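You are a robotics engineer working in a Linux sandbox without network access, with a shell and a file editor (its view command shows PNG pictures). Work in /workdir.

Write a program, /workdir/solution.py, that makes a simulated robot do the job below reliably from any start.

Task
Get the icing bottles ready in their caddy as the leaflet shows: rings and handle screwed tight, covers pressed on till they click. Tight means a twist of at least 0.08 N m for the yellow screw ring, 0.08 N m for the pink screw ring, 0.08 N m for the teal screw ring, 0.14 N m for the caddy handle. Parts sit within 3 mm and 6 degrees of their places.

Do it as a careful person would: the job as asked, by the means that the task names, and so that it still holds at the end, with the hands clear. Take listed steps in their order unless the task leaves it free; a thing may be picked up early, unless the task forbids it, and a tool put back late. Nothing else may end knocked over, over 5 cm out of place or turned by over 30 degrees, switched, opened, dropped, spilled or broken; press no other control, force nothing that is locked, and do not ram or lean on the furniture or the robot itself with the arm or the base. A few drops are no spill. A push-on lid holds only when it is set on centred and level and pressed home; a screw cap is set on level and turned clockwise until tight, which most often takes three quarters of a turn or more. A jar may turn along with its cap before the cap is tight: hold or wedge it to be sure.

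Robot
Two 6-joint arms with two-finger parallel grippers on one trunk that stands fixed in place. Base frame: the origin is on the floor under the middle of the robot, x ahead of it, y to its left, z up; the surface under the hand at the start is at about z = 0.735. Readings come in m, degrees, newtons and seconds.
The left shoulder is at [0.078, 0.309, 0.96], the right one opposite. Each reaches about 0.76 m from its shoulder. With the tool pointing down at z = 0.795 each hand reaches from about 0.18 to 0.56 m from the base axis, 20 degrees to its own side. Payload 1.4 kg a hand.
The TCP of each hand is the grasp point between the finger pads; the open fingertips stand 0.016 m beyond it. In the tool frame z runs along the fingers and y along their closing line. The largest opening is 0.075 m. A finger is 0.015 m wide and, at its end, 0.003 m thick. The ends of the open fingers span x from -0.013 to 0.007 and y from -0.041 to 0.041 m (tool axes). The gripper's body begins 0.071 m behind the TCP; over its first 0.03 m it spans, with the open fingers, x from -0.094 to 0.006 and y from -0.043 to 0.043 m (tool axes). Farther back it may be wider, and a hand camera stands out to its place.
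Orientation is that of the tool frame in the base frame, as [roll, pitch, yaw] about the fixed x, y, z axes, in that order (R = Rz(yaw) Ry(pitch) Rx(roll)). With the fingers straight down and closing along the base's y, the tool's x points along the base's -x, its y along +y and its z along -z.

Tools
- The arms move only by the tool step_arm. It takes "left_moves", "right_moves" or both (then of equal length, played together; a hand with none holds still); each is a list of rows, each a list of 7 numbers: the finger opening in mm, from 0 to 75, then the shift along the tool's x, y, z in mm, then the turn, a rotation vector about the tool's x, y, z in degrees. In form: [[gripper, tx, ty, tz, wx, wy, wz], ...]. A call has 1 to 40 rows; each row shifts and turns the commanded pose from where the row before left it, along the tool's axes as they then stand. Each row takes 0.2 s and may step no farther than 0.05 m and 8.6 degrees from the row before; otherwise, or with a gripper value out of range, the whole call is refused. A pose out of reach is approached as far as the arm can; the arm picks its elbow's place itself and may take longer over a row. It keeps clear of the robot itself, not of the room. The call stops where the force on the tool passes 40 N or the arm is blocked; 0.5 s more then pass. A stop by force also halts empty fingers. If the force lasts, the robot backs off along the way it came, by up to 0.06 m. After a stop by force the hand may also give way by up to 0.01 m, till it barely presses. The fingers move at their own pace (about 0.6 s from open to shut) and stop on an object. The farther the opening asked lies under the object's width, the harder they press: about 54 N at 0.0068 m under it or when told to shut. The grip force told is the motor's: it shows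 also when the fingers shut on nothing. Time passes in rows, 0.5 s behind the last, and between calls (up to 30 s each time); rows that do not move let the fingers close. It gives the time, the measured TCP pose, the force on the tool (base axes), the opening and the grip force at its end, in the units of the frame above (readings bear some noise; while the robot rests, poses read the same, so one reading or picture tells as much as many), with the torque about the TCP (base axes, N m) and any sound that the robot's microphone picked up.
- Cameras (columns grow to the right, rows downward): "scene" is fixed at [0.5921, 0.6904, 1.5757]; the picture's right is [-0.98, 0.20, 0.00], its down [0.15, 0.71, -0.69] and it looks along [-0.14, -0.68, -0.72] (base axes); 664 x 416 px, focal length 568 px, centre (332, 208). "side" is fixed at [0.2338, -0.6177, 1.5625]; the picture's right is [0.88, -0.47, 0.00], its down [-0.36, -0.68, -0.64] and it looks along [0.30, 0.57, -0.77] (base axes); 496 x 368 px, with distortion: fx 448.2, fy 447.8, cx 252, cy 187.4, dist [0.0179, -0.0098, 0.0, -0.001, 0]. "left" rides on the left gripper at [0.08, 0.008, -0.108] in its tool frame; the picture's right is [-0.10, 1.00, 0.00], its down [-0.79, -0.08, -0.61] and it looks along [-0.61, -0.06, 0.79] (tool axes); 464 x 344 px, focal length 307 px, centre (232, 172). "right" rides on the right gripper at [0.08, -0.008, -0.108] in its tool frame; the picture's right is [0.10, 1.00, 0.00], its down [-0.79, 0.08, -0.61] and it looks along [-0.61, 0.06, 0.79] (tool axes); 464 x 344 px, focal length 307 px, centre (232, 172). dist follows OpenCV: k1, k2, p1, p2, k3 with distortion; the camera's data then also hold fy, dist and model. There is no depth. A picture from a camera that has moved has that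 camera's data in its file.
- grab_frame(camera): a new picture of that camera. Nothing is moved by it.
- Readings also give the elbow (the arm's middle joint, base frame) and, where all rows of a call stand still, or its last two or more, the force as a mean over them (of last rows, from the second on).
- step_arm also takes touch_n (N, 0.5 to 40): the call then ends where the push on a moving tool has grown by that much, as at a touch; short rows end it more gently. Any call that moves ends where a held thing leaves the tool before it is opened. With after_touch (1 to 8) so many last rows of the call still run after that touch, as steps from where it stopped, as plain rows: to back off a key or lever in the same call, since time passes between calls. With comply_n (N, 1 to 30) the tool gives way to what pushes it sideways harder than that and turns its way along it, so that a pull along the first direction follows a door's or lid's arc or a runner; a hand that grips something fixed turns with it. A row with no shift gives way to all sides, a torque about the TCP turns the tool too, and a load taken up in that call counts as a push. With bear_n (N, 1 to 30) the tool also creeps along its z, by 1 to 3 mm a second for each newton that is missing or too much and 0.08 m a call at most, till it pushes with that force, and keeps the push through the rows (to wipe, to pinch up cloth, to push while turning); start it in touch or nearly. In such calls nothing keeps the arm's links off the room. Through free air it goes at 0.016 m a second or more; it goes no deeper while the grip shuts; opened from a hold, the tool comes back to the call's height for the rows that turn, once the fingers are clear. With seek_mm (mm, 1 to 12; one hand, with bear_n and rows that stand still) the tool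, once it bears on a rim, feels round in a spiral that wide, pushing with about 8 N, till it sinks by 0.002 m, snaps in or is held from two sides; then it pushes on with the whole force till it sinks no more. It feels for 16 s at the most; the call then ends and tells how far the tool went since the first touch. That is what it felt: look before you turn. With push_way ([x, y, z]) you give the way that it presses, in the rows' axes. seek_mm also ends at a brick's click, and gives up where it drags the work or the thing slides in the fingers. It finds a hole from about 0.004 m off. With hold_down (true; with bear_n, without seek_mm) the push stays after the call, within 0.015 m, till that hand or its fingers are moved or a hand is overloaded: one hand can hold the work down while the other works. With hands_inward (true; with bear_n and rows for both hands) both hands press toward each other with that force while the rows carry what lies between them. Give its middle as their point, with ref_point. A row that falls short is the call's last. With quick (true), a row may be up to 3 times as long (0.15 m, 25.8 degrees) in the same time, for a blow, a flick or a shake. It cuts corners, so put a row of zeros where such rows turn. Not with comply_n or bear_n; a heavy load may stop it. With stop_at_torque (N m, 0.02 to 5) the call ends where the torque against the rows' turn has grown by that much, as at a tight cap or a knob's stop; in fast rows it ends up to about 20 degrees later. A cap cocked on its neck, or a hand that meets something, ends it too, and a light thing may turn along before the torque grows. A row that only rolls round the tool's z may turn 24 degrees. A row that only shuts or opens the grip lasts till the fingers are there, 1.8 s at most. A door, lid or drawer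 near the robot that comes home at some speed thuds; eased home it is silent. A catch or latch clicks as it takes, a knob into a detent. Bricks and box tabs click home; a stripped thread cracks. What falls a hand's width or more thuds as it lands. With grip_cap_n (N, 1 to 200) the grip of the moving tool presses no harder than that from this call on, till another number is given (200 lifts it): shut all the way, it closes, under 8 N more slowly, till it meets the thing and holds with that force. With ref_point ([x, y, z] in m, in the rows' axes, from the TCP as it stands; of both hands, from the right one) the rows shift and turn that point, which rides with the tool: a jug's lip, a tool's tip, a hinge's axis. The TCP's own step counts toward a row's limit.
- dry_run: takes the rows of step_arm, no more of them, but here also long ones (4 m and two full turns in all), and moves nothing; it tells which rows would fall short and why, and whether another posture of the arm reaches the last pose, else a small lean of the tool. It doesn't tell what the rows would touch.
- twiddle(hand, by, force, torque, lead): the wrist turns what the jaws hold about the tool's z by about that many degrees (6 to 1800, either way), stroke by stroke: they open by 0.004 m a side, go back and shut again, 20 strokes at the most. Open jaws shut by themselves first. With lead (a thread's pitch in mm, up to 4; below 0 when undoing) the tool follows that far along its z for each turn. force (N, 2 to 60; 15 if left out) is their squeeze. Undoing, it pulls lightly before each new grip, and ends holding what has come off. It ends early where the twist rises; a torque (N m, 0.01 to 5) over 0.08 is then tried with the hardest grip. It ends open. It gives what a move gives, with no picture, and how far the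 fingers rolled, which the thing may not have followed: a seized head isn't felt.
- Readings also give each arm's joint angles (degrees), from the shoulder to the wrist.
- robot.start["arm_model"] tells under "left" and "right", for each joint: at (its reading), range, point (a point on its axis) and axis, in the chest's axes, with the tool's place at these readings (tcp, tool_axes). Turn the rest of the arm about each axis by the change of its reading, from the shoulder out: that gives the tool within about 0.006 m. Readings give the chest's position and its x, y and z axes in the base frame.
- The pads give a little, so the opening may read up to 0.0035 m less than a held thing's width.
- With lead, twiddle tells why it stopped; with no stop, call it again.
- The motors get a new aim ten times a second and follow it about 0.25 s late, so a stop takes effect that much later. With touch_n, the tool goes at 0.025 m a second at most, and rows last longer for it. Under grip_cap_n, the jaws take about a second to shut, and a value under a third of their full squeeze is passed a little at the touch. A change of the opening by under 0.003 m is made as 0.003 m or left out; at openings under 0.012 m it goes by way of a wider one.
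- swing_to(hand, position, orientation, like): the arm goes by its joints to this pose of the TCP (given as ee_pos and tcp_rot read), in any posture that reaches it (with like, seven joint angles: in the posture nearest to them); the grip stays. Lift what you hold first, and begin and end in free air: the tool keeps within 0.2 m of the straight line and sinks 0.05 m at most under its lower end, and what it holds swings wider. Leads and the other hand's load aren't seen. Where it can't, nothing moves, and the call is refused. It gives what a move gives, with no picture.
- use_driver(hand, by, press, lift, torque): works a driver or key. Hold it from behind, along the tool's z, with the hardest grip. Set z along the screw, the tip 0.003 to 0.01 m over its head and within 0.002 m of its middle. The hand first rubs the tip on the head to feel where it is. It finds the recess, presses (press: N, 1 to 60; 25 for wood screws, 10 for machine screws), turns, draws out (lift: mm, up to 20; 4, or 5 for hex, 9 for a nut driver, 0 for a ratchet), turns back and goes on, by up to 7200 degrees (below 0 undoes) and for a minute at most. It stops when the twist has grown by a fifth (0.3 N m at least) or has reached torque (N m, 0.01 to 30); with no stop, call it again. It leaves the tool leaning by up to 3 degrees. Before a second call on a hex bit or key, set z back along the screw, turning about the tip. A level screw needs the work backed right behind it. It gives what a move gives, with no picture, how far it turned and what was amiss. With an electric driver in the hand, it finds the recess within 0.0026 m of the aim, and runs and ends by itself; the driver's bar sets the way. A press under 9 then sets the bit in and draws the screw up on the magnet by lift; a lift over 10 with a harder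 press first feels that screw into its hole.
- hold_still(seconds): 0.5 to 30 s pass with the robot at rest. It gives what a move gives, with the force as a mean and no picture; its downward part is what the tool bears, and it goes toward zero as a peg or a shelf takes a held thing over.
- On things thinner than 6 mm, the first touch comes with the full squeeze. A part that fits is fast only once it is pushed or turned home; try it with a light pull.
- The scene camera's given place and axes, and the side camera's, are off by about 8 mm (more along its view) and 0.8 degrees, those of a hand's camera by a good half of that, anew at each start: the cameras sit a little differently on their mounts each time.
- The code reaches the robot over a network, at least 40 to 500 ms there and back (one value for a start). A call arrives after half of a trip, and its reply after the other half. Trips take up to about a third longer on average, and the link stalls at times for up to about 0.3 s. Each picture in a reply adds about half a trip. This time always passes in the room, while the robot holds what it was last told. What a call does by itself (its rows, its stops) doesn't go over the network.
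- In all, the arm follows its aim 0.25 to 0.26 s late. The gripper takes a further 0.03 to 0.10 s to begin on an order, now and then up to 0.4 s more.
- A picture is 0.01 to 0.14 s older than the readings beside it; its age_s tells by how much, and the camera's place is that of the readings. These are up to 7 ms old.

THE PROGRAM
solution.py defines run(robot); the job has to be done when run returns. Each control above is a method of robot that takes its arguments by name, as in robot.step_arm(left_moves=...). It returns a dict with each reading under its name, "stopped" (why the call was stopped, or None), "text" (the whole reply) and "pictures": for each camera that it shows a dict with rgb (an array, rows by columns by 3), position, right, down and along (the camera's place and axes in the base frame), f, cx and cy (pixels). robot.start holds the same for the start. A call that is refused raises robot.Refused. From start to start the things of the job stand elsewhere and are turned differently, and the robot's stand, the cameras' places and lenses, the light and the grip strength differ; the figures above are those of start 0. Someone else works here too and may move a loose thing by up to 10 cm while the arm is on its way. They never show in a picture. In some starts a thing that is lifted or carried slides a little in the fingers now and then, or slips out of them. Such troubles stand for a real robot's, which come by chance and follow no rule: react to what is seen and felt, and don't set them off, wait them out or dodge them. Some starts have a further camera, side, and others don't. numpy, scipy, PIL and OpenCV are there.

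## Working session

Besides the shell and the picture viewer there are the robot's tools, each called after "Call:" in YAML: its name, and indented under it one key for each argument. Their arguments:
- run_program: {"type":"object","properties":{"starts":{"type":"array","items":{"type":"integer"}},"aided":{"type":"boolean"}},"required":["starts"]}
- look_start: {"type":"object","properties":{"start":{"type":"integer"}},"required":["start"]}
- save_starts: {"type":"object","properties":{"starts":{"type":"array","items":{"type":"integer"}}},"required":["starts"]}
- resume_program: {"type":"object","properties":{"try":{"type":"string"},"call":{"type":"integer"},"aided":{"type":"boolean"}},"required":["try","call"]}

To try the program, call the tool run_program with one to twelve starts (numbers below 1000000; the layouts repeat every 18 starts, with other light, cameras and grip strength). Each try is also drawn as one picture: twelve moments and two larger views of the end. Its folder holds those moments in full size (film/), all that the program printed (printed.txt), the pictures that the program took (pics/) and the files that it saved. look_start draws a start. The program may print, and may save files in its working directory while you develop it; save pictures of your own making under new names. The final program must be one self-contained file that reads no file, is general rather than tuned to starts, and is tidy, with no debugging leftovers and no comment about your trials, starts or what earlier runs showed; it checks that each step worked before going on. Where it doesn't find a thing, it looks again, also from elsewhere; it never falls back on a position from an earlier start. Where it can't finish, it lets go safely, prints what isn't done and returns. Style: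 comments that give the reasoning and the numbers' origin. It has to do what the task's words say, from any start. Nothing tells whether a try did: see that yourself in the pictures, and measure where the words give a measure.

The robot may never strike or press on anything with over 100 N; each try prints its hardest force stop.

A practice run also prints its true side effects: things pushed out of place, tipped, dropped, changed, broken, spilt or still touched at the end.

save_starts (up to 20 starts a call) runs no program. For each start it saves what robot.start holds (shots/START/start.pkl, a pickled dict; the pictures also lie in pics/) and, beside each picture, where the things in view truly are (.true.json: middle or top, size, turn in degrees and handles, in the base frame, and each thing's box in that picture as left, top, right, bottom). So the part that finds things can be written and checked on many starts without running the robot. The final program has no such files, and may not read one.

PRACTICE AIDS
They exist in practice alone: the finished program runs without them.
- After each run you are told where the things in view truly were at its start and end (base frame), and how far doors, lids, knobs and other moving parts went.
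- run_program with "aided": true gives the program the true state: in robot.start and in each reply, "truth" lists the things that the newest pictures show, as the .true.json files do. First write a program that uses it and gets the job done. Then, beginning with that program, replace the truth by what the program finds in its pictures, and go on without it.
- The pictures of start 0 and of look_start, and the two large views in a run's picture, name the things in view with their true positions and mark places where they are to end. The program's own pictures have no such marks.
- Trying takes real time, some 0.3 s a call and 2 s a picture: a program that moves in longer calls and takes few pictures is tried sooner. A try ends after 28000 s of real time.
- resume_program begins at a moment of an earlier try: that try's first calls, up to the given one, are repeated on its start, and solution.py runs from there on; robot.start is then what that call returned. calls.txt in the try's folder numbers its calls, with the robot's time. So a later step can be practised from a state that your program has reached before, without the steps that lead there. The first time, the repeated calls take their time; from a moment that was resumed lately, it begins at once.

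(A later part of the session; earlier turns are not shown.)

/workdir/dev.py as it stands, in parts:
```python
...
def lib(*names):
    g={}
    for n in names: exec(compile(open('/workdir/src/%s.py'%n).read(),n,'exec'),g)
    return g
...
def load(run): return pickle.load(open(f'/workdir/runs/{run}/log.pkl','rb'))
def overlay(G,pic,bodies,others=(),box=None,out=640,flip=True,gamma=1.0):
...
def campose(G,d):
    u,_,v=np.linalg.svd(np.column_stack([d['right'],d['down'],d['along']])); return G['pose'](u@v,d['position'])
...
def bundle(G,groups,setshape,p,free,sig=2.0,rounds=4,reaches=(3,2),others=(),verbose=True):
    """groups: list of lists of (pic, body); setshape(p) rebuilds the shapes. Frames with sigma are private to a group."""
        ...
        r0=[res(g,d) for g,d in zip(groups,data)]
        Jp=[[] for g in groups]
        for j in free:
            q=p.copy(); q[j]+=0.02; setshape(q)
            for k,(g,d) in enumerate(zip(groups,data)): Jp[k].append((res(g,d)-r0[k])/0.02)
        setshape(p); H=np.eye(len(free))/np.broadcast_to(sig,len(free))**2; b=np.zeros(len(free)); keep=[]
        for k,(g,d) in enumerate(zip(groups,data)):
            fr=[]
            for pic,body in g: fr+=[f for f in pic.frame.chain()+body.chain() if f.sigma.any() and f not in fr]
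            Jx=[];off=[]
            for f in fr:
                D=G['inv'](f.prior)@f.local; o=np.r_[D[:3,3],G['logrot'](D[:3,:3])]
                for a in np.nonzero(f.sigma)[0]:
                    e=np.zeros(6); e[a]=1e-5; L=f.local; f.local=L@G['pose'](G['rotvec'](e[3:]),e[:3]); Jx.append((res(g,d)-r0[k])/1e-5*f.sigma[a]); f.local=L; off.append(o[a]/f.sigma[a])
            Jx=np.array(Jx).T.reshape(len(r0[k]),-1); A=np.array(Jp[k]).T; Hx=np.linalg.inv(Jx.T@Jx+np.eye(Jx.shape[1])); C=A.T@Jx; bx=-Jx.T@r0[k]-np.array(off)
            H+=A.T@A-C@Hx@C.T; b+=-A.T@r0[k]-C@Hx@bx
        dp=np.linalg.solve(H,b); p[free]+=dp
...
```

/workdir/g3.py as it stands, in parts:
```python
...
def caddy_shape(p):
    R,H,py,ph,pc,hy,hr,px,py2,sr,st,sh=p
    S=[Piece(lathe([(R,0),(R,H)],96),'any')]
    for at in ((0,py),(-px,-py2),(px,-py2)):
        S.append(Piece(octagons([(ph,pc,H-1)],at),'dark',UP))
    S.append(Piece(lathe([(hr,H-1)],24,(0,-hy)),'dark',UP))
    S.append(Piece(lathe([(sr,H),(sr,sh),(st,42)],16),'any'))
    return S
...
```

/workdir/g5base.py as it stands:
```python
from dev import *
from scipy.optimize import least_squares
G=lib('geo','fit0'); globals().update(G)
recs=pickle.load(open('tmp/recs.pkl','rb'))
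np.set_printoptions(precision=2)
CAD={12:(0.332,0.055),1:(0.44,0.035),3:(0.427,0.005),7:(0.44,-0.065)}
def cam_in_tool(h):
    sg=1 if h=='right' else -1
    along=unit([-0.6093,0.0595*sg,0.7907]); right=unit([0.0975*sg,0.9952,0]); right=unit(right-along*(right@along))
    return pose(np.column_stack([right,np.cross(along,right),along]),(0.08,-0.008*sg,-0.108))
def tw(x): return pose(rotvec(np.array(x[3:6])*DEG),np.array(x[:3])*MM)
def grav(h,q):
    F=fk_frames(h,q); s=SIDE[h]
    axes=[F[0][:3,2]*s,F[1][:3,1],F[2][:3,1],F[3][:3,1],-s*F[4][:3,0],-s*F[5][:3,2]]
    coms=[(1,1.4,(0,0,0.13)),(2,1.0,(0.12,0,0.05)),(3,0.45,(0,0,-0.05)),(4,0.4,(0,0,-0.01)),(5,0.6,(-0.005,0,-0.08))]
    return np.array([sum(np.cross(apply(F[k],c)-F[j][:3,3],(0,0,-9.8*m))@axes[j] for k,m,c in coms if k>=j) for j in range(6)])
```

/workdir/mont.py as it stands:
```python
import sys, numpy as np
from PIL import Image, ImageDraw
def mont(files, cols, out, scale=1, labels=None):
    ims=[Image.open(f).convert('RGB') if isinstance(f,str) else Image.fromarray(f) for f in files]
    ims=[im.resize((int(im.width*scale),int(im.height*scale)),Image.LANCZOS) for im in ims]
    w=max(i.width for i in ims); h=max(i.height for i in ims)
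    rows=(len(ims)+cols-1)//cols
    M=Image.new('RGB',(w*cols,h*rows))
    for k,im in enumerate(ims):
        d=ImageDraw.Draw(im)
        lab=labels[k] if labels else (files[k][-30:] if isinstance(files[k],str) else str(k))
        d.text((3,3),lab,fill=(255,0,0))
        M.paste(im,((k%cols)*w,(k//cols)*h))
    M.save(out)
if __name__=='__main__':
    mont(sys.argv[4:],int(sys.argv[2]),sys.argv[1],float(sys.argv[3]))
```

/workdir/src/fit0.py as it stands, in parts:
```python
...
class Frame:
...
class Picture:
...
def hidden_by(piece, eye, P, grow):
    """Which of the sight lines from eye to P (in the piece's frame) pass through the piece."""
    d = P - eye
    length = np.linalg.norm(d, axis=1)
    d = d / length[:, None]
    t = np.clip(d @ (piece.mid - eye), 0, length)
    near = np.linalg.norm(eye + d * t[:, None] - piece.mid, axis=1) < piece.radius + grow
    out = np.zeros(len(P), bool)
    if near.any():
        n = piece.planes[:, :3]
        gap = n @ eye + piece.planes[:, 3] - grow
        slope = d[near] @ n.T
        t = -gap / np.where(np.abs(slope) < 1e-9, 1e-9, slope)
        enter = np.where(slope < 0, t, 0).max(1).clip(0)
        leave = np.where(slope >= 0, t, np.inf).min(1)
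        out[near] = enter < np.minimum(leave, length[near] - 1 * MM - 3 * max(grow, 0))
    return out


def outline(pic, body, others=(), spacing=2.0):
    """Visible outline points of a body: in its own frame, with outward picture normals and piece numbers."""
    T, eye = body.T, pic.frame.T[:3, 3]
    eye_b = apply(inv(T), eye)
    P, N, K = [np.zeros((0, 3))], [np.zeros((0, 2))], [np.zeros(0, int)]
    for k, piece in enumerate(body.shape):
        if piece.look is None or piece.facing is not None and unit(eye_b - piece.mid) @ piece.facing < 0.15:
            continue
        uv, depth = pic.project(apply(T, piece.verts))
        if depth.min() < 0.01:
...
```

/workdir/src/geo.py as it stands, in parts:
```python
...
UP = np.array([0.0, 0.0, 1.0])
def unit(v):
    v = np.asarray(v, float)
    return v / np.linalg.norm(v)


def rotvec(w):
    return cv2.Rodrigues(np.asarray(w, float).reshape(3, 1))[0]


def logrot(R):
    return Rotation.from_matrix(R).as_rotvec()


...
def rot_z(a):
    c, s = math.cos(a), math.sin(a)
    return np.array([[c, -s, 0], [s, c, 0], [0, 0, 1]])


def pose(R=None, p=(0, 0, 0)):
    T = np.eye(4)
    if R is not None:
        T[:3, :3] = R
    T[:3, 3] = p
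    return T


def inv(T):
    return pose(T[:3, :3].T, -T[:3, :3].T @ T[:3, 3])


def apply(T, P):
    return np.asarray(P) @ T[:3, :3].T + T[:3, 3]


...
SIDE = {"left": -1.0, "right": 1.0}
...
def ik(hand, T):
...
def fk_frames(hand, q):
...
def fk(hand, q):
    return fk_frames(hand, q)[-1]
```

```bash
cd /workdir && cat > x2.py <<'E'
# compact copies of the random caddy views
from dev import *
G=lib('geo','fit0'); globals().update(G)
out={}
for s in (12,1,3,7):
    L=load(f'005_start{s}'); recs=[]
    for name,k,r in L:
        if name=='step_arm': last=r
        if name=='note' and k=='cmd': h,cmd=r
        if name=='note' and k=='snap': tag=r
        if name=='grab_frame' and tag=='rand': recs.append((h,cmd,{k:v for k,v in last.items() if k not in('truth','text')},r['pictures'][h],r.get('truth')))
    out[s]=recs
pickle.dump(out,open('tmp/rand.pkl','wb'))
E
python3 x2.py; cat > g11.py <<'E'
from g5base import *
exec(open('g3.py').read().split("def read_pose")[0])
p=[94,27.5,52,22.8,3.3,68,6.3,45.03,26,3.7,2.2,39.3]
RD=pickle.load(open('tmp/rand.pkl','rb'))
ims=[];lab=[]
for s,h,yaw in((12,'left',63),(3,'left',-85)):
    R=[r for r in recs if r['s']==s and r['h']==h and r['tag']=='rand']; D=[r for r in RD[s] if r[0]==h]
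    cad=Frame(pose(rot_z(yaw*DEG),list(CAD[s])+[0.735]),shape=caddy_shape(p))
    e=[logrot(r['true'][:3,:3]@r['C'][:3,:3].T)[2]/DEG for r in R]
    o=np.argsort(e)
    for i in (o[3],o[-12],o[-5]):
        pic=Picture(D[i][3],Frame(R[i]['true'])); ims.append(overlay(G,pic,[cad],box='auto',out=620,gamma=0.7)); lab.append('%d %.1f'%(s,e[i]))
mont(ims,3,'tmp/a.png',1,lab)
E
python3 g11.py
```

```text
(no output)
```

View /workdir/tmp/a.png

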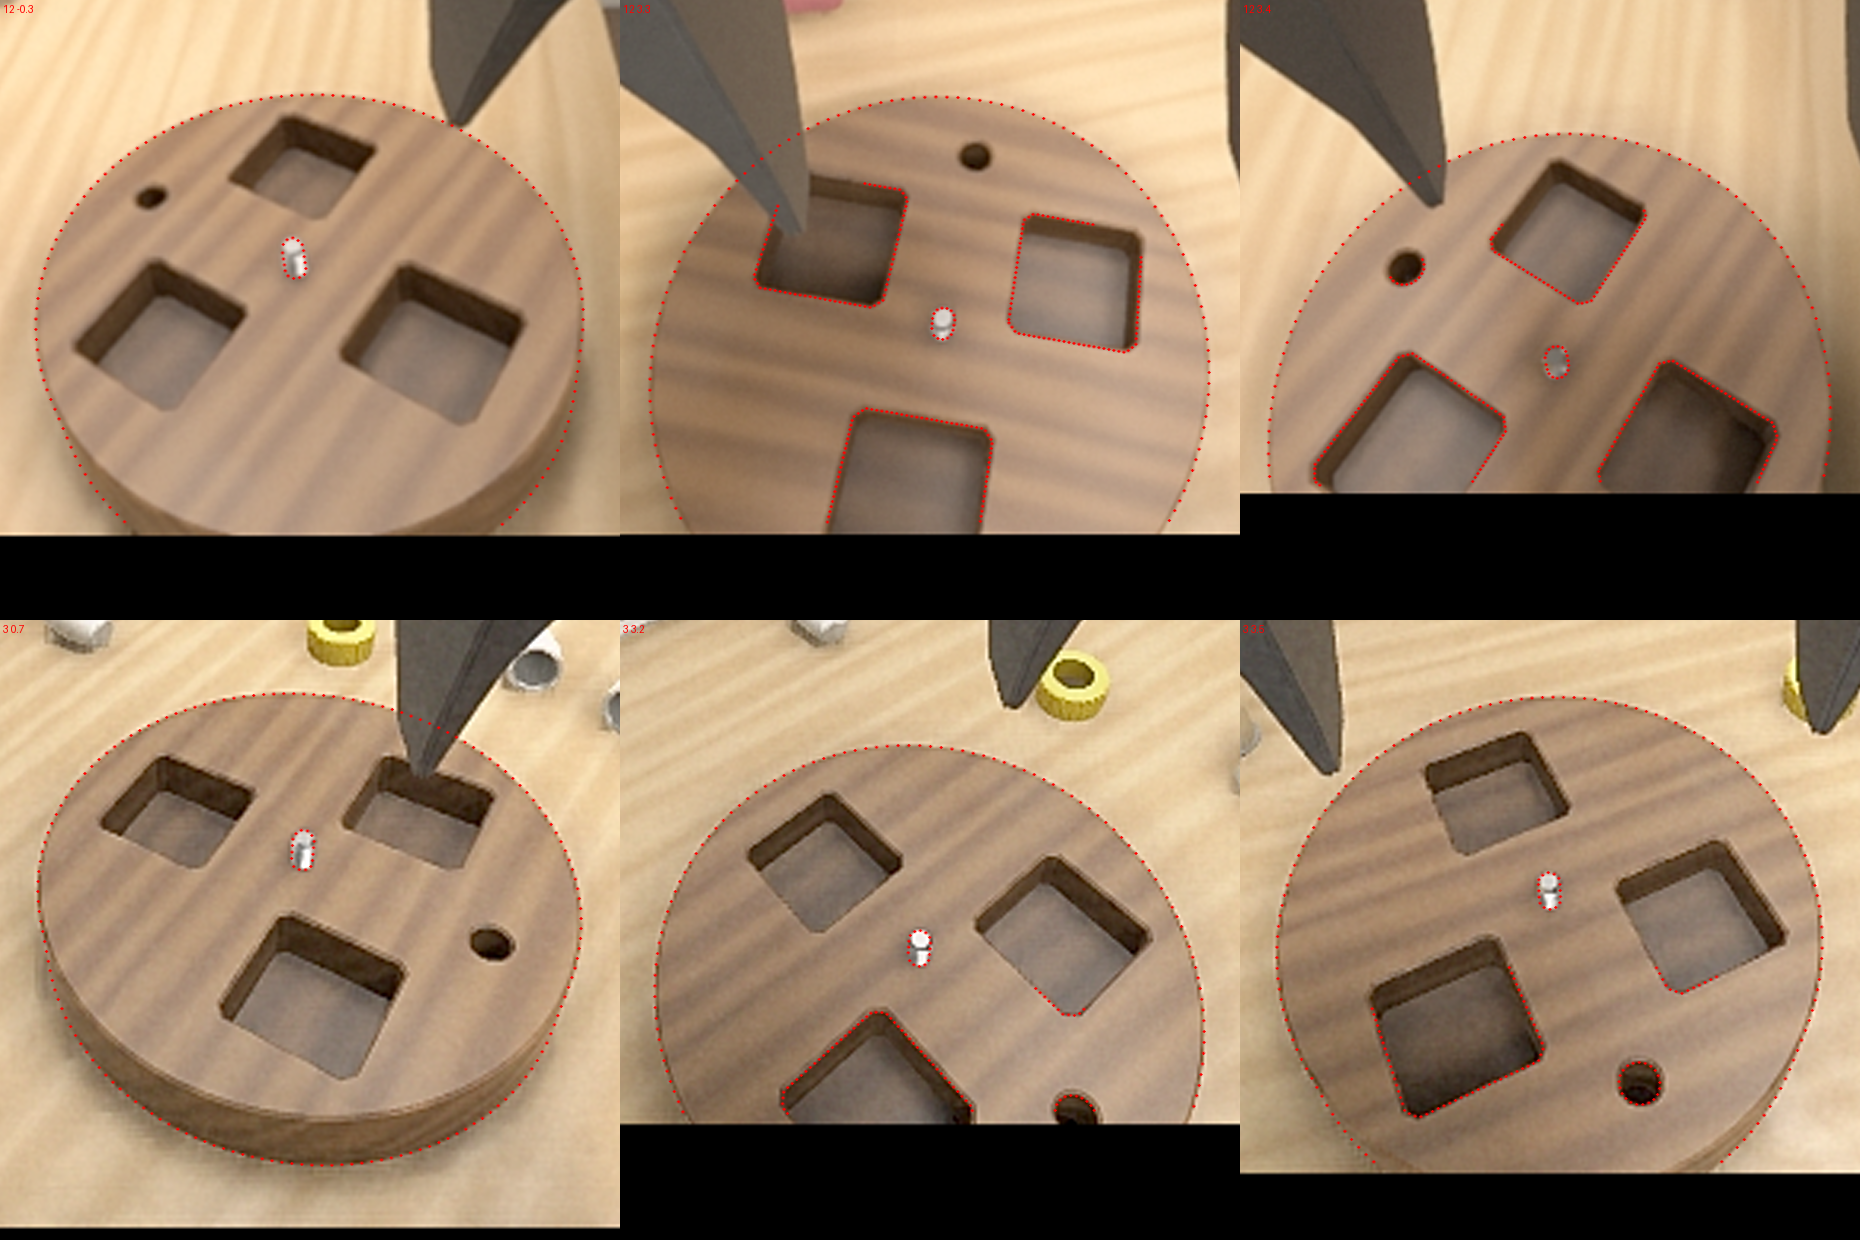

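```bash
cd /workdir
cat > k1.py <<'E'
from g5base import *
def jac(h,q):
    F=fk_frames(h,q); s=SIDE[h]
    ax=np.array([F[0][:3,2]*s,F[1][:3,1],F[2][:3,1],F[3][:3,1],-s*F[4][:3,0],-s*F[5][:3,2]])
    return np.vstack([np.cross(ax,F[6][:3,3]-np.array([f[:3,3] for f in F[:6]])).T,ax.T])
for s in (12,1,3,7):
  for h in('left','right'):
    R=[r for r in recs if r['s']==s and r['h']==h]
    D=np.array([ik(h,r['cmd'])-ik(h,r['read']) for r in R]); T=np.array([-jac(h,r['q']).T@np.r_[r['force'],r['tq']] for r in R])
    o=[np.polyfit(D[:,j],T[:,j],1) for j in range(6)]
    print(s,h,'K',np.array(o)[:,0],'c',np.array(o)[:,1],'res',np.array([np.std(np.polyval(o[j],D[:,j])-T[:,j]) for j in range(6)]))
for s,h in((1,'left'),(3,'right')):
  R=[r for r in recs if r['s']==s and r['h']==h]
  st=pickle.load(open(f'shots/{s}/start.pkl','rb'))
  M0=inv(pose(Rotation.from_euler('xyz',st[h+'_tcp_rot'],degrees=True).as_matrix(),st[h+'_ee_pos']))@campose(G,st['pictures'][h])
  for j in range(6):
    Q=[r for r in R if r['tag']=='joint%d'%j]; q0=ik(h,Q[3]['cmd'])
    print(j,'cmd ',np.degrees([ik(h,r['cmd'])[j]-q0[j] for r in Q])); print('  lag ',np.degrees([ik(h,r['cmd'])[j]-ik(h,r['read'])[j] for r in Q])); print('  lagP',np.degrees([ik(h,r['cmd'])[j]-ik(h,r['C']@inv(M0))[j] for r in Q]))
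  Q=[r for r in R if r['tag']=='rand']
  for r in Q[:16]: print(np.degrees(ik(h,r['cmd'])-ik(h,r['C']@inv(M0))),grav(h,r['q']))
E
python3 k1.py
```

```text
12 left K [10.45 -6.97 31.98 -3.15  1.15  0.73] c [ 0.01 -0.04  0.05  0.03  0.01 -0.01] res [0.14 0.19 0.23 0.3  0.1  0.05]
12 right K [12.7  -8.44 34.06 -5.59  1.95  1.07] c [ 0.04 -0.16  0.13 -0.   -0.    0.01] res [0.16 0.25 0.24 0.36 0.09 0.05]
1 left K [ 12.83 -11.17  44.2  -10.52   1.51   1.35] c [ 0.06 -0.16  0.13 -0.11 -0.01  0.01] res [0.18 0.26 0.33 0.42 0.08 0.04]
1 right K [ 10.44 -11.13  35.46 -12.21   0.61   1.1 ] c [-0.05 -0.19 -0.09 -0.12  0.02 -0.01] res [0.23 0.32 0.4  0.42 0.09 0.06]
3 left K [ 7.63 -8.64 42.44 -9.39  1.01  0.58] c [ 0.01 -0.11 -0.01 -0.06 -0.   -0.01] res [0.2  0.28 0.36 0.44 0.08 0.05]
3 right K [10.41 -8.42 37.82 -9.82  1.02  1.49] c [-0.   -0.12 -0.15 -0.07  0.01 -0.  ] res [0.2  0.29 0.37 0.42 0.09 0.05]
7 left K [ 13.38 -11.96  41.48 -10.2    1.58   1.28] c [-0.01 -0.14  0.48  0.06  0.   -0.  ] res [0.23 0.34 0.42 0.46 0.09 0.06]
7 right K [11.07 -7.19 34.01 -6.26  0.61  1.6 ] c [-0.   -0.16 -0.09 -0.16  0.01 -0.  ] res [0.21 0.28 0.31 0.37 0.1  0.05]
0 cmd  [ 1.8  1.2  0.6  0.  -0.6 -1.2 -1.8 -1.2 -0.6  0.   0.6  1.2  1.8  0. ]
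  lag  [ 0.21 -0.19 -0.67 -0.62 -0.49 -0.28 -0.55 -0.06  0.33  0.26  0.37  0.4   0.38 -0.59]
  lagP [ 0.3  -0.15 -0.57 -0.54 -0.42 -0.21 -0.41  0.05  0.4   0.28  0.42  0.51  0.41 -0.53]
1 cmd  [ 1.8  1.2  0.6  0.  -0.6 -1.2 -1.8 -1.2 -0.6  0.   0.6  1.2  1.8  0. ]
  lag  [ 0.2  -0.38 -0.97 -1.6  -2.11 -2.19 -2.12 -1.41 -0.83 -0.22  0.37  0.88  1.47 -0.29]
  lagP [ 0.07 -0.51 -1.07 -1.61 -2.18 -2.19 -2.09 -1.44 -0.84 -0.29  0.28  0.87  1.4  -0.32]
2 cmd  [ 1.8  1.2  0.6  0.  -0.6 -1.2 -1.8 -1.2 -0.6  0.   0.6  1.2  1.8  0. ]
  lag  [ 0.1  -0.53 -1.06 -1.15 -1.1  -0.94 -1.49 -0.84 -0.24  0.34  0.54  0.4   0.71 -1.12]
  lagP [ 0.16 -0.45 -1.01 -1.1  -1.1  -0.82 -1.32 -0.67 -0.09  0.5   0.74  0.49  0.82 -0.96]
3 cmd  [ 4.5  3.   1.5  0.  -1.5 -3.  -4.5 -3.  -1.5  0.   1.5  3.   4.5  0. ]
  lag  [ 1.65 -0.13 -1.65 -1.79 -1.67 -2.21 -2.02 -0.26  1.12  1.42  1.41  1.29  1.32 -2.41]
  lagP [ 1.41 -0.25 -1.77 -1.77 -1.7  -2.2  -1.94 -0.36  0.92  1.22  1.09  1.08  0.95 -2.24]
4 cmd  [ 4.5  3.   1.5  0.  -1.5 -3.  -4.5 -3.  -1.5  0.   1.5  3.   4.5  0. ]
  lag  [ 1.91 -0.1  -1.2  -1.41 -1.4  -1.4  -1.41  0.1   1.09  1.4   1.31  1.41  1.2  -1.69]
  lagP [ 1.67 -0.04 -1.16 -1.29 -1.34 -1.29 -1.28  0.15  1.08  1.4   1.23  1.38  1.14 -1.5 ]
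5 cmd  [ 4.5  3.   1.5  0.  -1.5 -3.  -4.5 -3.  -1.5  0.   1.5  3.   4.5  0. ]
  lag  [ 1.44 -0.59 -1.03 -0.89 -1.13 -1.13 -0.84  0.78  1.16  1.05  1.01  0.94  1.24 -1.2 ]
  lagP [ 1.25 -0.5  -0.94 -0.82 -0.87 -0.99 -0.67  0.84  1.12  1.    1.04  0.94  1.2  -1.02]
[ 0.36  0.82 -0.57 -1.75 -0.94 -0.69] [0.   7.49 5.15 0.31 0.03 0.  ]
[ 0.48 -0.81 -0.62 -1.8  -1.06 -1.64] [0.   7.51 5.18 0.34 0.02 0.  ]
[ 0.17  1.14 -1.25 -1.55 -1.18  1.52] [0.   8.76 5.14 0.32 0.05 0.  ]
[-0.07  1.87 -1.38  2.28 -1.43 -1.3 ] [ 0.    9.03  5.09  0.25  0.06 -0.  ]
[ 0.11  1.21 -1.07  0.5   1.62  1.95] [ 0.    9.63  4.99  0.14 -0.01  0.  ]
[-0.31  0.47 -0.72  1.77 -1.35  0.68] [ 0.    9.66  5.02  0.19 -0.01  0.  ]
[ 0.26  1.29 -1.13  1.35  1.35  1.94] [ 0.    9.99  4.88  0.07 -0.   -0.  ]
[-0.41  1.29 -1.1  -0.55  0.55  1.22] [ 0.   10.8   4.9   0.08  0.   -0.  ]
[ 0.3  -0.73  1.64 -2.57  0.4  -0.96] [ 0.    9.19  4.95  0.11  0.   -0.  ]
[ 0.01 -1.75  0.81 -1.57  1.35 -1.43] [ 0.    8.52  4.96  0.12 -0.02  0.  ]
[-0.05  0.38 -1.07 -1.83  1.3  -1.16] [ 0.    8.63  5.06  0.22 -0.04  0.  ]
[ 0.09 -1.62  0.61  0.91 -1.61 -1.03] [ 0.    8.44  5.05  0.21  0.02 -0.  ]
[ 0.36 -0.02 -1.17  1.22  1.21  2.12] [ 0.    8.48  5.07  0.23  0.01 -0.  ]
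[ 0.53 -1.51 -0.83  0.94  1.32 -1.16] [ 0.    8.16  5.09  0.27 -0.05  0.  ]
[ 0.44  1.59 -1.56  1.38  1.15  2.17] [ 0.    8.25  5.08  0.29 -0.05 -0.  ]
[ 0.43  1.17  0.83 -1.51  1.11  2.01] [ 0.    9.04  5.05  0.21 -0.06 -0.  ]
0 cmd  [ 1.8  1.2  0.6  0.  -0.6 -1.2 -1.8 -1.2 -0.6  0.   0.6  1.2  1.8  0. ]
  lag  [ 0.2  -0.18 -0.6  -0.33 -0.38 -0.27 -0.35  0.14  0.46  0.39  0.35  0.34  0.24 -0.42]
  lagP [ 0.3  -0.01 -0.42 -0.17 -0.25 -0.13 -0.17  0.29  0.58  0.52  0.48  0.45  0.39 -0.18]
1 cmd  [ 1.8  1.2  0.6  0.  -0.6 -1.2 -1.8 -1.2 -0.6  0.   0.6  1.2  1.8  0. ]
  lag  [ 0.12 -0.48 -1.08 -1.65 -2.25 -2.37 -2.15 -1.43 -0.85 -0.35  0.25  0.88  1.4  -0.29]
  lagP [ 0.22 -0.36 -0.94 -1.44 -2.   -2.11 -1.92 -1.32 -0.74 -0.1   0.47  1.04  1.54 -0.19]
2 cmd  [ 1.8  1.2  0.6  0.  -0.6 -1.2 -1.8 -1.2 -0.6  0.   0.6  1.2  1.8  0. ]
  lag  [ 0.99  0.24 -0.29 -0.38 -0.69 -0.81 -0.61 -0.09  0.51  0.82  1.49  1.42  1.51 -0.4 ]
  lagP [ 0.69  0.06 -0.52 -0.41 -0.92 -1.03 -1.04 -0.42  0.17  0.64  1.21  1.02  1.19 -0.6 ]
3 cmd  [ 4.5  3.   1.5  0.  -1.5 -3.  -4.5 -3.  -1.5  0.   1.5  3.   4.5  0. ]
  lag  [ 0.95 -0.99 -1.69 -1.45 -1.82 -1.54 -1.94 -0.21  0.99  1.12  1.15  0.93  1.16 -1.59]
  lagP [ 0.72 -0.71 -1.55 -1.27 -1.38 -0.93 -1.55 -0.01  1.15  1.31  1.05  1.1   1.03 -0.89]
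4 cmd  [ 4.5  3.   1.5  0.  -1.5 -3.  -4.5 -3.  -1.5  0.   1.5  3.   4.5  0. ]
  lag  [ 1.6  -0.38 -1.29 -1.3  -1.19 -1.07 -1.29  0.32  1.19  1.33  1.2   1.41  1.42 -1.08]
  lagP [ 1.11 -0.26 -1.15 -1.03 -0.95 -1.04 -0.95  0.37  1.24  1.16  1.05  0.99  1.41 -0.79]
5 cmd  [ 4.5  3.   1.5  0.  -1.5 -3.  -4.5 -3.  -1.5  0.   1.5  3.   4.5  0. ]
  lag  [ 1.84 -0.45 -0.98 -0.94 -0.84 -1.26 -1.    0.69  1.24  1.14  1.15  1.05  1.   -1.36]
  lagP [ 1.32 -0.27 -0.7  -0.65 -0.54 -0.7  -0.53  0.87  1.25  0.97  1.01  0.92  1.03 -0.69]
[ 0.14  1.56 -1.89  1.41  0.95  0.79] [ 0.    9.34  5.05  0.25 -0.01 -0.  ]
[-0.13  1.27 -0.38  0.75  0.29 -0.69] [ 0.    9.53  4.84  0.26 -0.02 -0.  ]
[ 0.14  1.29  0.56 -0.73  0.8   0.96] [ 0.    9.7   4.89  0.16 -0.02 -0.  ]
[-0.19  1.37  0.59 -0.77  0.74  0.72] [ 0.    9.81  4.93  0.09 -0.02 -0.  ]
[-0.3  -0.49  0.14  0.55 -0.05  0.75] [ 0.    8.56  4.98  0.14 -0.01 -0.  ]
[ 0.31  1.03 -1.12 -1.03  1.06 -1.13] [ 0.    9.35  5.03  0.19 -0.03 -0.  ]
[-0.35 -0.11  0.47 -0.8  -1.26 -0.96] [ 0.    9.48  5.18  0.34 -0.02 -0.  ]
[-0.17 -2.12  1.27  0.91 -0.81 -1.06] [ 0.    8.97  5.15  0.31 -0.03  0.  ]
[-0.09 -1.76  0.97  1.05 -1.11 -0.95] [0.   7.69 5.24 0.4  0.   0.  ]
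[ 0.31 -1.11  0.67 -0.9  -0.89  0.91] [0.   6.45 5.27 0.42 0.02 0.  ]
[-0.12  1.19 -1.68  1.37 -1.13  0.83] [0.   8.41 5.2  0.35 0.03 0.  ]
[-0.01  0.13  0.76 -1.28 -1.38 -0.67] [ 0.    8.36  5.14  0.33  0.12 -0.  ]
[ 0.43 -0.12  0.45 -0.65  0.74  0.72] [ 0.    5.94  5.29  0.45  0.06 -0.  ]
[ 0.49 -1.13  0.67 -1.09  1.19 -0.88] [ 0.    5.75  5.34  0.58 -0.01  0.  ]
[ 0.18  1.02 -1.18  1.12 -1.04 -0.62] [0.   6.11 5.2  0.54 0.12 0.  ]
[-0.14 -1.42  0.51  0.94 -1.01  1.06] [ 0.    5.48  5.33  0.55  0.18 -0.  ]
```

```bash
cd /workdir && cat > src/vis.py <<'E'
from scipy.spatial import ConvexHull
MM = 0.001
DEG = math.pi / 180


def joint_twists(hand, q):
    """Motion of the tool per radian of each joint: rows 0-2 at the origin, rows 3-5 the turn."""
    frames, s = fk_frames(hand, q), SIDE[hand]
    axes = np.array([k * f[:3, i] for f, i, k in zip(frames, (2, 1, 1, 1, 0, 2), (s, 1, 1, 1, -s, -s))])
    return np.vstack([np.cross([f[:3, 3] for f in frames[:6]], axes).T, axes.T])


class Piece:
    """A bit of a part: a convex solid, a flat rim that faces one way, or an open line."""

    def __init__(self, verts, look, facing=None, line=False):
        self.verts, self.look, self.facing, self.line = np.asarray(verts, float) * MM, look, facing, line
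        self.mid = self.verts.mean(0)
        self.radius = np.linalg.norm(self.verts - self.mid, axis=1).max()
        solid = facing is None and not line
        self.planes = np.unique(ConvexHull(self.verts).equations.round(5), axis=0) if solid else None


def lathe(profile, n=32, at=(0, 0)):
    a = np.arange(n) * 2 * math.pi / n
    return [(at[0] + r * math.cos(t), at[1] + r * math.sin(t), z) for r, z in profile for t in a]


def octagons(profile, at=(0, 0)):
    return [(at[0] + sx * a, at[1] + sy * b, z) for half, cut, z in profile for sx in (-1, 1) for sy in (-1, 1)
            for a, b in ((half, half - cut), (half - cut, half))]


class Frame:
    """A pose relative to a parent, with how far it may be off."""

    def __init__(self, local, parent=None, shape=(), mm=0, deg=0):
        self.local, self.parent, self.shape = local.copy(), parent, shape
        self.expect(mm, deg)

    def expect(self, mm=0, deg=0):
        self.prior = self.local.copy()
        self.sigma = np.r_[np.broadcast_to(mm, 3) * MM, np.broadcast_to(deg, 3) * DEG]

    @property
    def T(self):
        return self.local if self.parent is None else self.parent.T @ self.local

    def unknowns(self):
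        found = self.parent.unknowns() if self.parent else []
        if self.sigma.any():
            T = self.T
            R = T[:3, :3]
            found.append((self, np.block([[R, np.cross(T[:3, 3], R.T).T], [np.zeros((3, 3)), R]])))
        return found

    def offset(self):
        D = inv(self.prior) @ self.local
        return np.r_[D[:3, 3], logrot(D[:3, :3])]

    def shift(self, step):
        self.local = self.local @ pose(rotvec(step[3:]), step[:3])


class JointErrors:
    """How far one arm's joints truly stand from their readings."""

    def __init__(self, hand):
        self.hand, self.value, self.sigma = hand, np.zeros(6), np.zeros(6)

    def offset(self):
        return self.value

    def shift(self, step):
        self.value = self.value + step


class Posture:
    """The tool's pose at given joint readings; it can be a Frame's parent."""

    def __init__(self, errors, q):
        self.errors, self.q, self.known = errors, q, None

    @property
    def T(self):
        if self.known is not self.errors.value:
            self.known = self.errors.value
            self.tool = fk(self.errors.hand, self.q + self.known)
        return self.tool

    def unknowns(self):
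        e = self.errors
        return [(e, joint_twists(e.hand, self.q + e.value))] if e.sigma.any() else []


class Picture:
    def __init__(self, data, frame, gain=(1, 1, 1)):
        self.frame = frame
        self.f = data["f"]
        self.c = np.array([data["cx"], data["cy"]]) - 0.5
        self.raw = np.asarray(data["rgb"])
        self.rgb = cv2.GaussianBlur(self.raw.astype(np.float32) * np.float32(gain), (0, 0), 0.6)
        self.h, self.w = self.rgb.shape[:2]
        self.hiders = []
        self.maps = {}

    def project(self, P):
        Q = apply(inv(self.frame.T), P)
        return Q[..., :2] / np.maximum(Q[..., 2:], 1e-3) * self.f + self.c, Q[..., 2]

    def ray(self, uv):
        xy = (np.asarray(uv, float) - self.c) / self.f
        return np.concatenate([xy, np.ones(xy.shape[:-1] + (1,))], -1) @ self.frame.T[:3, :3].T

    def on_level(self, uv, z):
        d, o = self.ray(uv), self.frame.T[:3, 3]
        return o + d * ((z - o[2]) / d[..., 2:])

    def sample(self, uv, image=None):
        uv = uv.astype(np.float32)
        return cv2.remap(self.rgb if image is None else image, uv[..., 0], uv[..., 1], cv2.INTER_LINEAR,
                         borderMode=cv2.BORDER_REPLICATE)

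    def colour(self, name):
        if name not in self.maps:
            self.maps[name] = likeness(self, name)
        return self.maps[name]


def hidden_by(piece, eye, P, grow):
    """Which of the sight lines from eye to P (in the piece's frame) pass through the piece."""
    d = P - eye
    length = np.linalg.norm(d, axis=1)
    d = d / length[:, None]
    t = np.clip(d @ (piece.mid - eye), 0, length)
    near = np.linalg.norm(eye + d * t[:, None] - piece.mid, axis=1) < piece.radius + grow
    out = np.zeros(len(P), bool)
    if near.any():
        n = piece.planes[:, :3]
        gap = n @ eye + piece.planes[:, 3] - grow
        slope = d[near] @ n.T
        t = -gap / np.where(np.abs(slope) < 1e-9, 1e-9, slope)
        enter = np.where(slope < 0, t, 0).max(1).clip(0)
        leave = np.where(slope >= 0, t, np.inf).min(1)
        out[near] = enter < np.minimum(leave, length[near] - 1 * MM - 3 * max(grow, 0))
    return out


def unhidden(pic, X, others):
    """Which of the points X lie in the picture with none of the other bodies before them."""
    uv, depth = pic.project(X)
    keep = (depth > 0.01) & (uv > 3).all(1) & (uv < (pic.w - 4, pic.h - 4)).all(1)
    eye = pic.frame.T[:3, 3]
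    for other in others:
        if not keep.any():
            break
        M = inv(other.T)
        e, P = apply(M, eye), apply(M, X[keep])
        hid = np.zeros(len(P), bool)
        for piece in other.shape:
            if piece.planes is not None:
                hid |= hidden_by(piece, e, P, 1.2 * MM)
        keep[keep] = ~hid
    return keep


def outline(pic, body, others=(), spacing=2.0):
    """Visible outline points of a body: in its own frame, with outward picture normals and piece numbers."""
    T = body.T
    eye = apply(inv(T), pic.frame.T[:3, 3])
    P, N, K = [np.zeros((0, 3))], [np.zeros((0, 2))], [np.zeros(0, int)]
    for k, piece in enumerate(body.shape):
        if piece.look is None or piece.facing is not None and unit(eye - piece.mid) @ piece.facing < 0.15:
            continue
        uv, depth = pic.project(apply(T, piece.verts))
        if depth.min() < 0.01:
            continue
        if piece.line:
            a = np.arange(len(uv) - 1)
            b = a + 1
        else:
            a = cv2.convexHull(uv.astype(np.float32), returnPoints=False).ravel()
            b = np.roll(a, -1)
        e = uv[b] - uv[a]
        length = np.linalg.norm(e, axis=1) + 1e-9
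        run = np.r_[0, np.cumsum(length)]
        s = np.arange(spacing / 2, run[-1], max(spacing, run[-1] / 160))
        i = np.searchsorted(run, s) - 1
        t = ((s - run[i]) / length[i])[:, None]
        t = t * depth[a[i], None] / (t * depth[a[i], None] + (1 - t) * depth[b[i], None])
        points = piece.verts[a[i]] * (1 - t) + piece.verts[b[i]] * t
        seen = np.ones(len(s), bool)
        # A rim lies in its body's surface, so it is tested a little above that.
        probe = points if piece.facing is None else points + piece.facing * 1.5 * MM
        for own in body.shape:
            if own is not piece and own.planes is not None and not piece.line:
                seen &= ~hidden_by(own, eye, probe, -0.1 * MM)
        P.append(points[seen])
        N.append((np.column_stack([e[i, 1], -e[i, 0]]) / length[i, None])[seen])
        K.append(np.full(seen.sum(), k))
    P, N, K = np.vstack(P), np.vstack(N), np.concatenate(K)
    keep = unhidden(pic, apply(T, P), [o for o in list(others) + pic.hiders if o is not body])
    return P[keep], N[keep], K[keep]


def edges_near(pic, body, uv, N, K, reach):
    """Along each outline normal: where the picture has edges, and how much each is like the part's."""
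    step = 0.5
    s = np.arange(-reach - 2.5, reach + 2.6, step)
    line = uv[:, None] + N[:, None] * s[None, :, None]
    side = np.column_stack([N[:, 1], -N[:, 0]])[:, None]
    c = sum(pic.sample(line + side * k) for k in (-1, 0, 1)) / 3
    d = (c[:, 2:] - c[:, :-2])[:, 4:-4]
    g = np.linalg.norm(d, axis=2)
    contrast = g / (c.mean(2)[:, 5:-5] + 40)
    weight = contrast ** 2 / (contrast ** 2 + 0.07 ** 2) * (0.7 + 0.5 * np.minimum(contrast, 0.6))
    looks = np.array([piece.look for piece in body.shape])[K]
    for look in set(looks):
        rows = looks == look
        if look == "dark":
            weight[rows] *= d[rows].sum(2) > 0
        elif look != "any":
            m = pic.sample(line[rows], pic.colour(look))
            weight[rows] *= 0.1 + 0.9 * np.clip(m[:, :-10] - 0.8 * m[:, 10:], 0, 1)
    peak = (g[:, 1:-1] >= g[:, :-2]) & (g[:, 1:-1] > g[:, 2:])
    bend = np.minimum(g[:, :-2] - 2 * g[:, 1:-1] + g[:, 2:], -1e-9)
    return s[6:-6] + step * np.clip(0.5 * (g[:, :-2] - g[:, 2:]) / bend, -1, 1), peak * weight[:, 1:-1]


def fit(pairs, others=(), reaches=(10, 6, 3, 2), noise=0.6):
    """Move all uncertain frames until each (picture, body) outline lies on the picture's edges."""
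    index = {}
    for pic, body in pairs:
        for unknown, _ in pic.frame.unknowns() + body.unknowns():
            index.setdefault(unknown, 6 * len(index))
    sigma = np.concatenate([np.zeros(0)] + [u.sigma for u in index])
    for reach in reaches:
        found = []
        for pic, body in pairs:
            P, N, K = outline(pic, body, others)
            if len(P) < 3:
                found.append(None)
                continue
            uv, _ = pic.project(apply(body.T, P))
            found.append((P, N, K, uv) + edges_near(pic, body, uv, N, K, reach + 1))
        for width in (reach * 0.6, reach * 0.4, reach * 0.3):
            H, rhs, stats = np.eye(len(sigma)), np.zeros(len(sigma)), []
            for (pic, body), item in zip(pairs, found):
                if item is None:
                    stats.append(None)
                    continue
                P, N, K, uv0, at, score = item
                X = apply(body.T, P)
                uv, depth = pic.project(X)
                miss = at - ((uv - uv0) * N).sum(1)[:, None]
                like = score / (1 + (miss / max(width, 0.6)) ** 2) ** 2
                best = np.arange(len(like)), like.argmax(1)
                r, w = miss[best], like[best]
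                stats.append((uv, N, K, r, w, score[best]))
                pull = np.column_stack([N, -(N * (uv - pic.c)).sum(1) / pic.f]) * (pic.f / depth)[:, None]
                pull = pull @ pic.frame.T[:3, :3].T
                pull = np.hstack([pull, np.cross(X, pull)])
                moves = np.zeros((6, len(sigma)))
                for sign, frame in ((1, body), (-1, pic.frame)):
                    for unknown, twists in frame.unknowns():
                        moves[:, index[unknown]:index[unknown] + 6] += sign * twists
                moves *= sigma
                w = w / (max(noise, width * 0.5) ** 2 * 4)
                H += moves.T @ (pull.T @ (pull * w[:, None])) @ moves
                rhs += moves.T @ (pull.T @ (w * r))
            if index:
                off = np.concatenate([u.offset() for u in index]) / np.where(sigma > 0, sigma, np.inf)
                step = np.linalg.solve(H, rhs - off) * sigma
                for unknown, k in index.items():
                    unknown.shift(step[k:k + 6])
    return stats


def camera_mount(hand):
    s = SIDE[hand]
    along = unit([-0.6093, 0.0595 * s, 0.7907])
    right = unit(np.cross([0, 0, 1], along)) * -1
    return pose(np.column_stack([right, np.cross(along, right), along]), (0.08, -0.008 * s, -0.108))


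FINGER_EDGE = np.array([(-56.2, 2.7, -40), (-39.4, 1.55, -22), (-18, 0.1, 1.9), (-4.85, 0, 15.9), (6, 0, 16), (6, 2.8, 16),
                        (6.1, 7.55, -11), (6.3, 23.25, -49)])


def hand_shape(opening):
    shape = []
    for s in (1, -1):
        def place(points):
            return [(x, s * (t + opening / MM / 2), z) for x, t, z in points]
        shape.append(Piece(place(FINGER_EDGE[::s]), "dark", line=True))
        shape.append(Piece(place([(-5, 0, 16), (6, 0, 16), (6, 2.8, 16), (-5, 2.8, 16), (6, 7.6, -11), (6, 0, -11), (-29.5, 0, -11), (-29.5, 7, -11)]), None))
        shape.append(Piece(place([(6, 7.6, -11), (6, 0, -11), (-29.5, 0, -11), (-29.5, 7, -11), (6.3, 23.5, -49), (6.3, 23.5, -72), (6, 0, -72), (-94, 2, -72), (-94, 20, -72), (-66, 2, -49)]), None))
    shape.append(Piece([(x, y, z) for x in (-94, 7) for y in (-48, 48) for z in (-61, -100)], None))
    return shape
E
cat > c1.py <<'E'
from dev import *
import time
G=lib('geo','vis'); globals().update(G)
def caddy_shape(p):
    R,H,py,ph,pc,hy,hr,px,py2,sr,st,sh,dz=p
    S=[Piece(lathe([(R,0),(R,H)],96),'any')]
    for at in ((0,py),(-px,-py2),(px,-py2)):
        S.append(Piece(octagons([(ph,pc,H-dz)],at),'any',UP))
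    S.append(Piece(lathe([(hr,H-dz)],24,(0,-hy)),'dark',UP))
    S.append(Piece(lathe([(sr,H),(sr,sh),(st,42)],16),'any'))
    return S
def rp(r,h): return pose(Rotation.from_euler('xyz',r[h+'_tcp_rot'],degrees=True).as_matrix(),r[h+'_ee_pos'])
p=[94,27.5,52,22.8,3.3,68,6.3,45.03,26,3.7,2.2,39.3,0.5]
W,MT=pickle.load(open('tmp/mounts.pkl','rb'))
RD=pickle.load(open('tmp/rand.pkl','rb'))
if __name__=='__main__':
  print(camera_mount('left'),camera_mount('right'))
  recs=[];groups=[];cads=[]
  for s in RD:
    st=pickle.load(open(f'shots/{s}/start.pkl','rb'))
    t=[t for t in RD[s][0][4] if t['name']=='bottle caddy'][0]
    cad=Frame(pose(rot_z(t['yaw']*DEG),t['centre'][:2]+[0.735]),shape=caddy_shape(p)); cads.append(cad)
    corr={}
    for h,cmd,last,d,_ in RD[s]:
        M0=inv(rp(st,h))@campose(G,st['pictures'][h])
        P=campose(G,d)@inv(M0)
        tool=Frame(P,mm=15,deg=4)
        if h in corr: tool.local=P@corr[h]
        pic=Picture(d,Frame(MT[s,h],tool)); pic.hiders=[Frame(np.eye(4),tool,hand_shape(0.075))]
        r=fit([(pic,cad)],reaches=(30,20,12,8,6,4,3,2) if h not in corr else (14,10,8,6,4,3,2)); sc=r[0][4].mean()
        if sc>0.45: corr[h]=inv(P)@tool.local
        recs.append(dict(s=s,h=h,cmd=cmd,read=rp(last,h),P=P,tool=tool,sc=sc))
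        if sc>0.45 and len(recs)%3==0: groups.append([(pic,cad)])
  print(np.percentile([r['sc'] for r in recs],[1,5,25,50,75]))
  def setshape(p):
    S=caddy_shape(p)
    for c in cads: c.shape=S
  for r in recs: r['true']=r.pop('tool').local.copy()
  pickle.dump(recs,open('tmp/recs2.pkl','wb'))
  p=bundle(G,groups,setshape,p,[1,2,3,4,5,6,7,8,9,10,11,12],rounds=3,reaches=(3,2))
  mont([overlay(G,g[0][0],[g[0][1]],out=464,box='auto') for g in groups[::8]],4,'tmp/a.png')
E
sed -i 's/fr+=\[f for f in pic.frame.chain()+body.chain() if f.sigma.any() and f not in fr\]/fr+=list(dict.fromkeys(f for f,_ in pic.frame.unknowns()+body.unknowns() if f not in fr))/' dev.py
time python3 c1.py
```

```text
[[-0.097 -0.787 -0.609  0.08 ]
 [ 0.995 -0.077 -0.06   0.008]
 [-0.    -0.612  0.791 -0.108]
 [ 0.     0.     0.     1.   ]] [[ 0.097 -0.787 -0.609  0.08 ]
 [ 0.995  0.077  0.06  -0.008]
 [-0.    -0.612  0.791 -0.108]
 [ 0.     0.     0.     1.   ]]
[0.067 0.087 0.445 0.607 0.646]
rms 0.142 [94.   27.4  51.95 22.78  3.29 68.04  6.39 45.08 26.11  3.58  1.99 39.27  0.33]
rms 0.138 [94.   27.4  51.94 22.76  3.28 68.06  6.41 45.11 26.16  3.51  1.9  39.36  0.29]
rms 0.137 [94.   27.4  51.94 22.76  3.28 68.06  6.42 45.12 26.18  3.45  1.84 39.49  0.28]
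sd [0.2  0.05 0.02 0.06 0.07 0.04 0.03 0.04 0.07 0.22 0.33 0.08]
real	0m13.209s
user	0m13.105s
sys	0m0.283s
```

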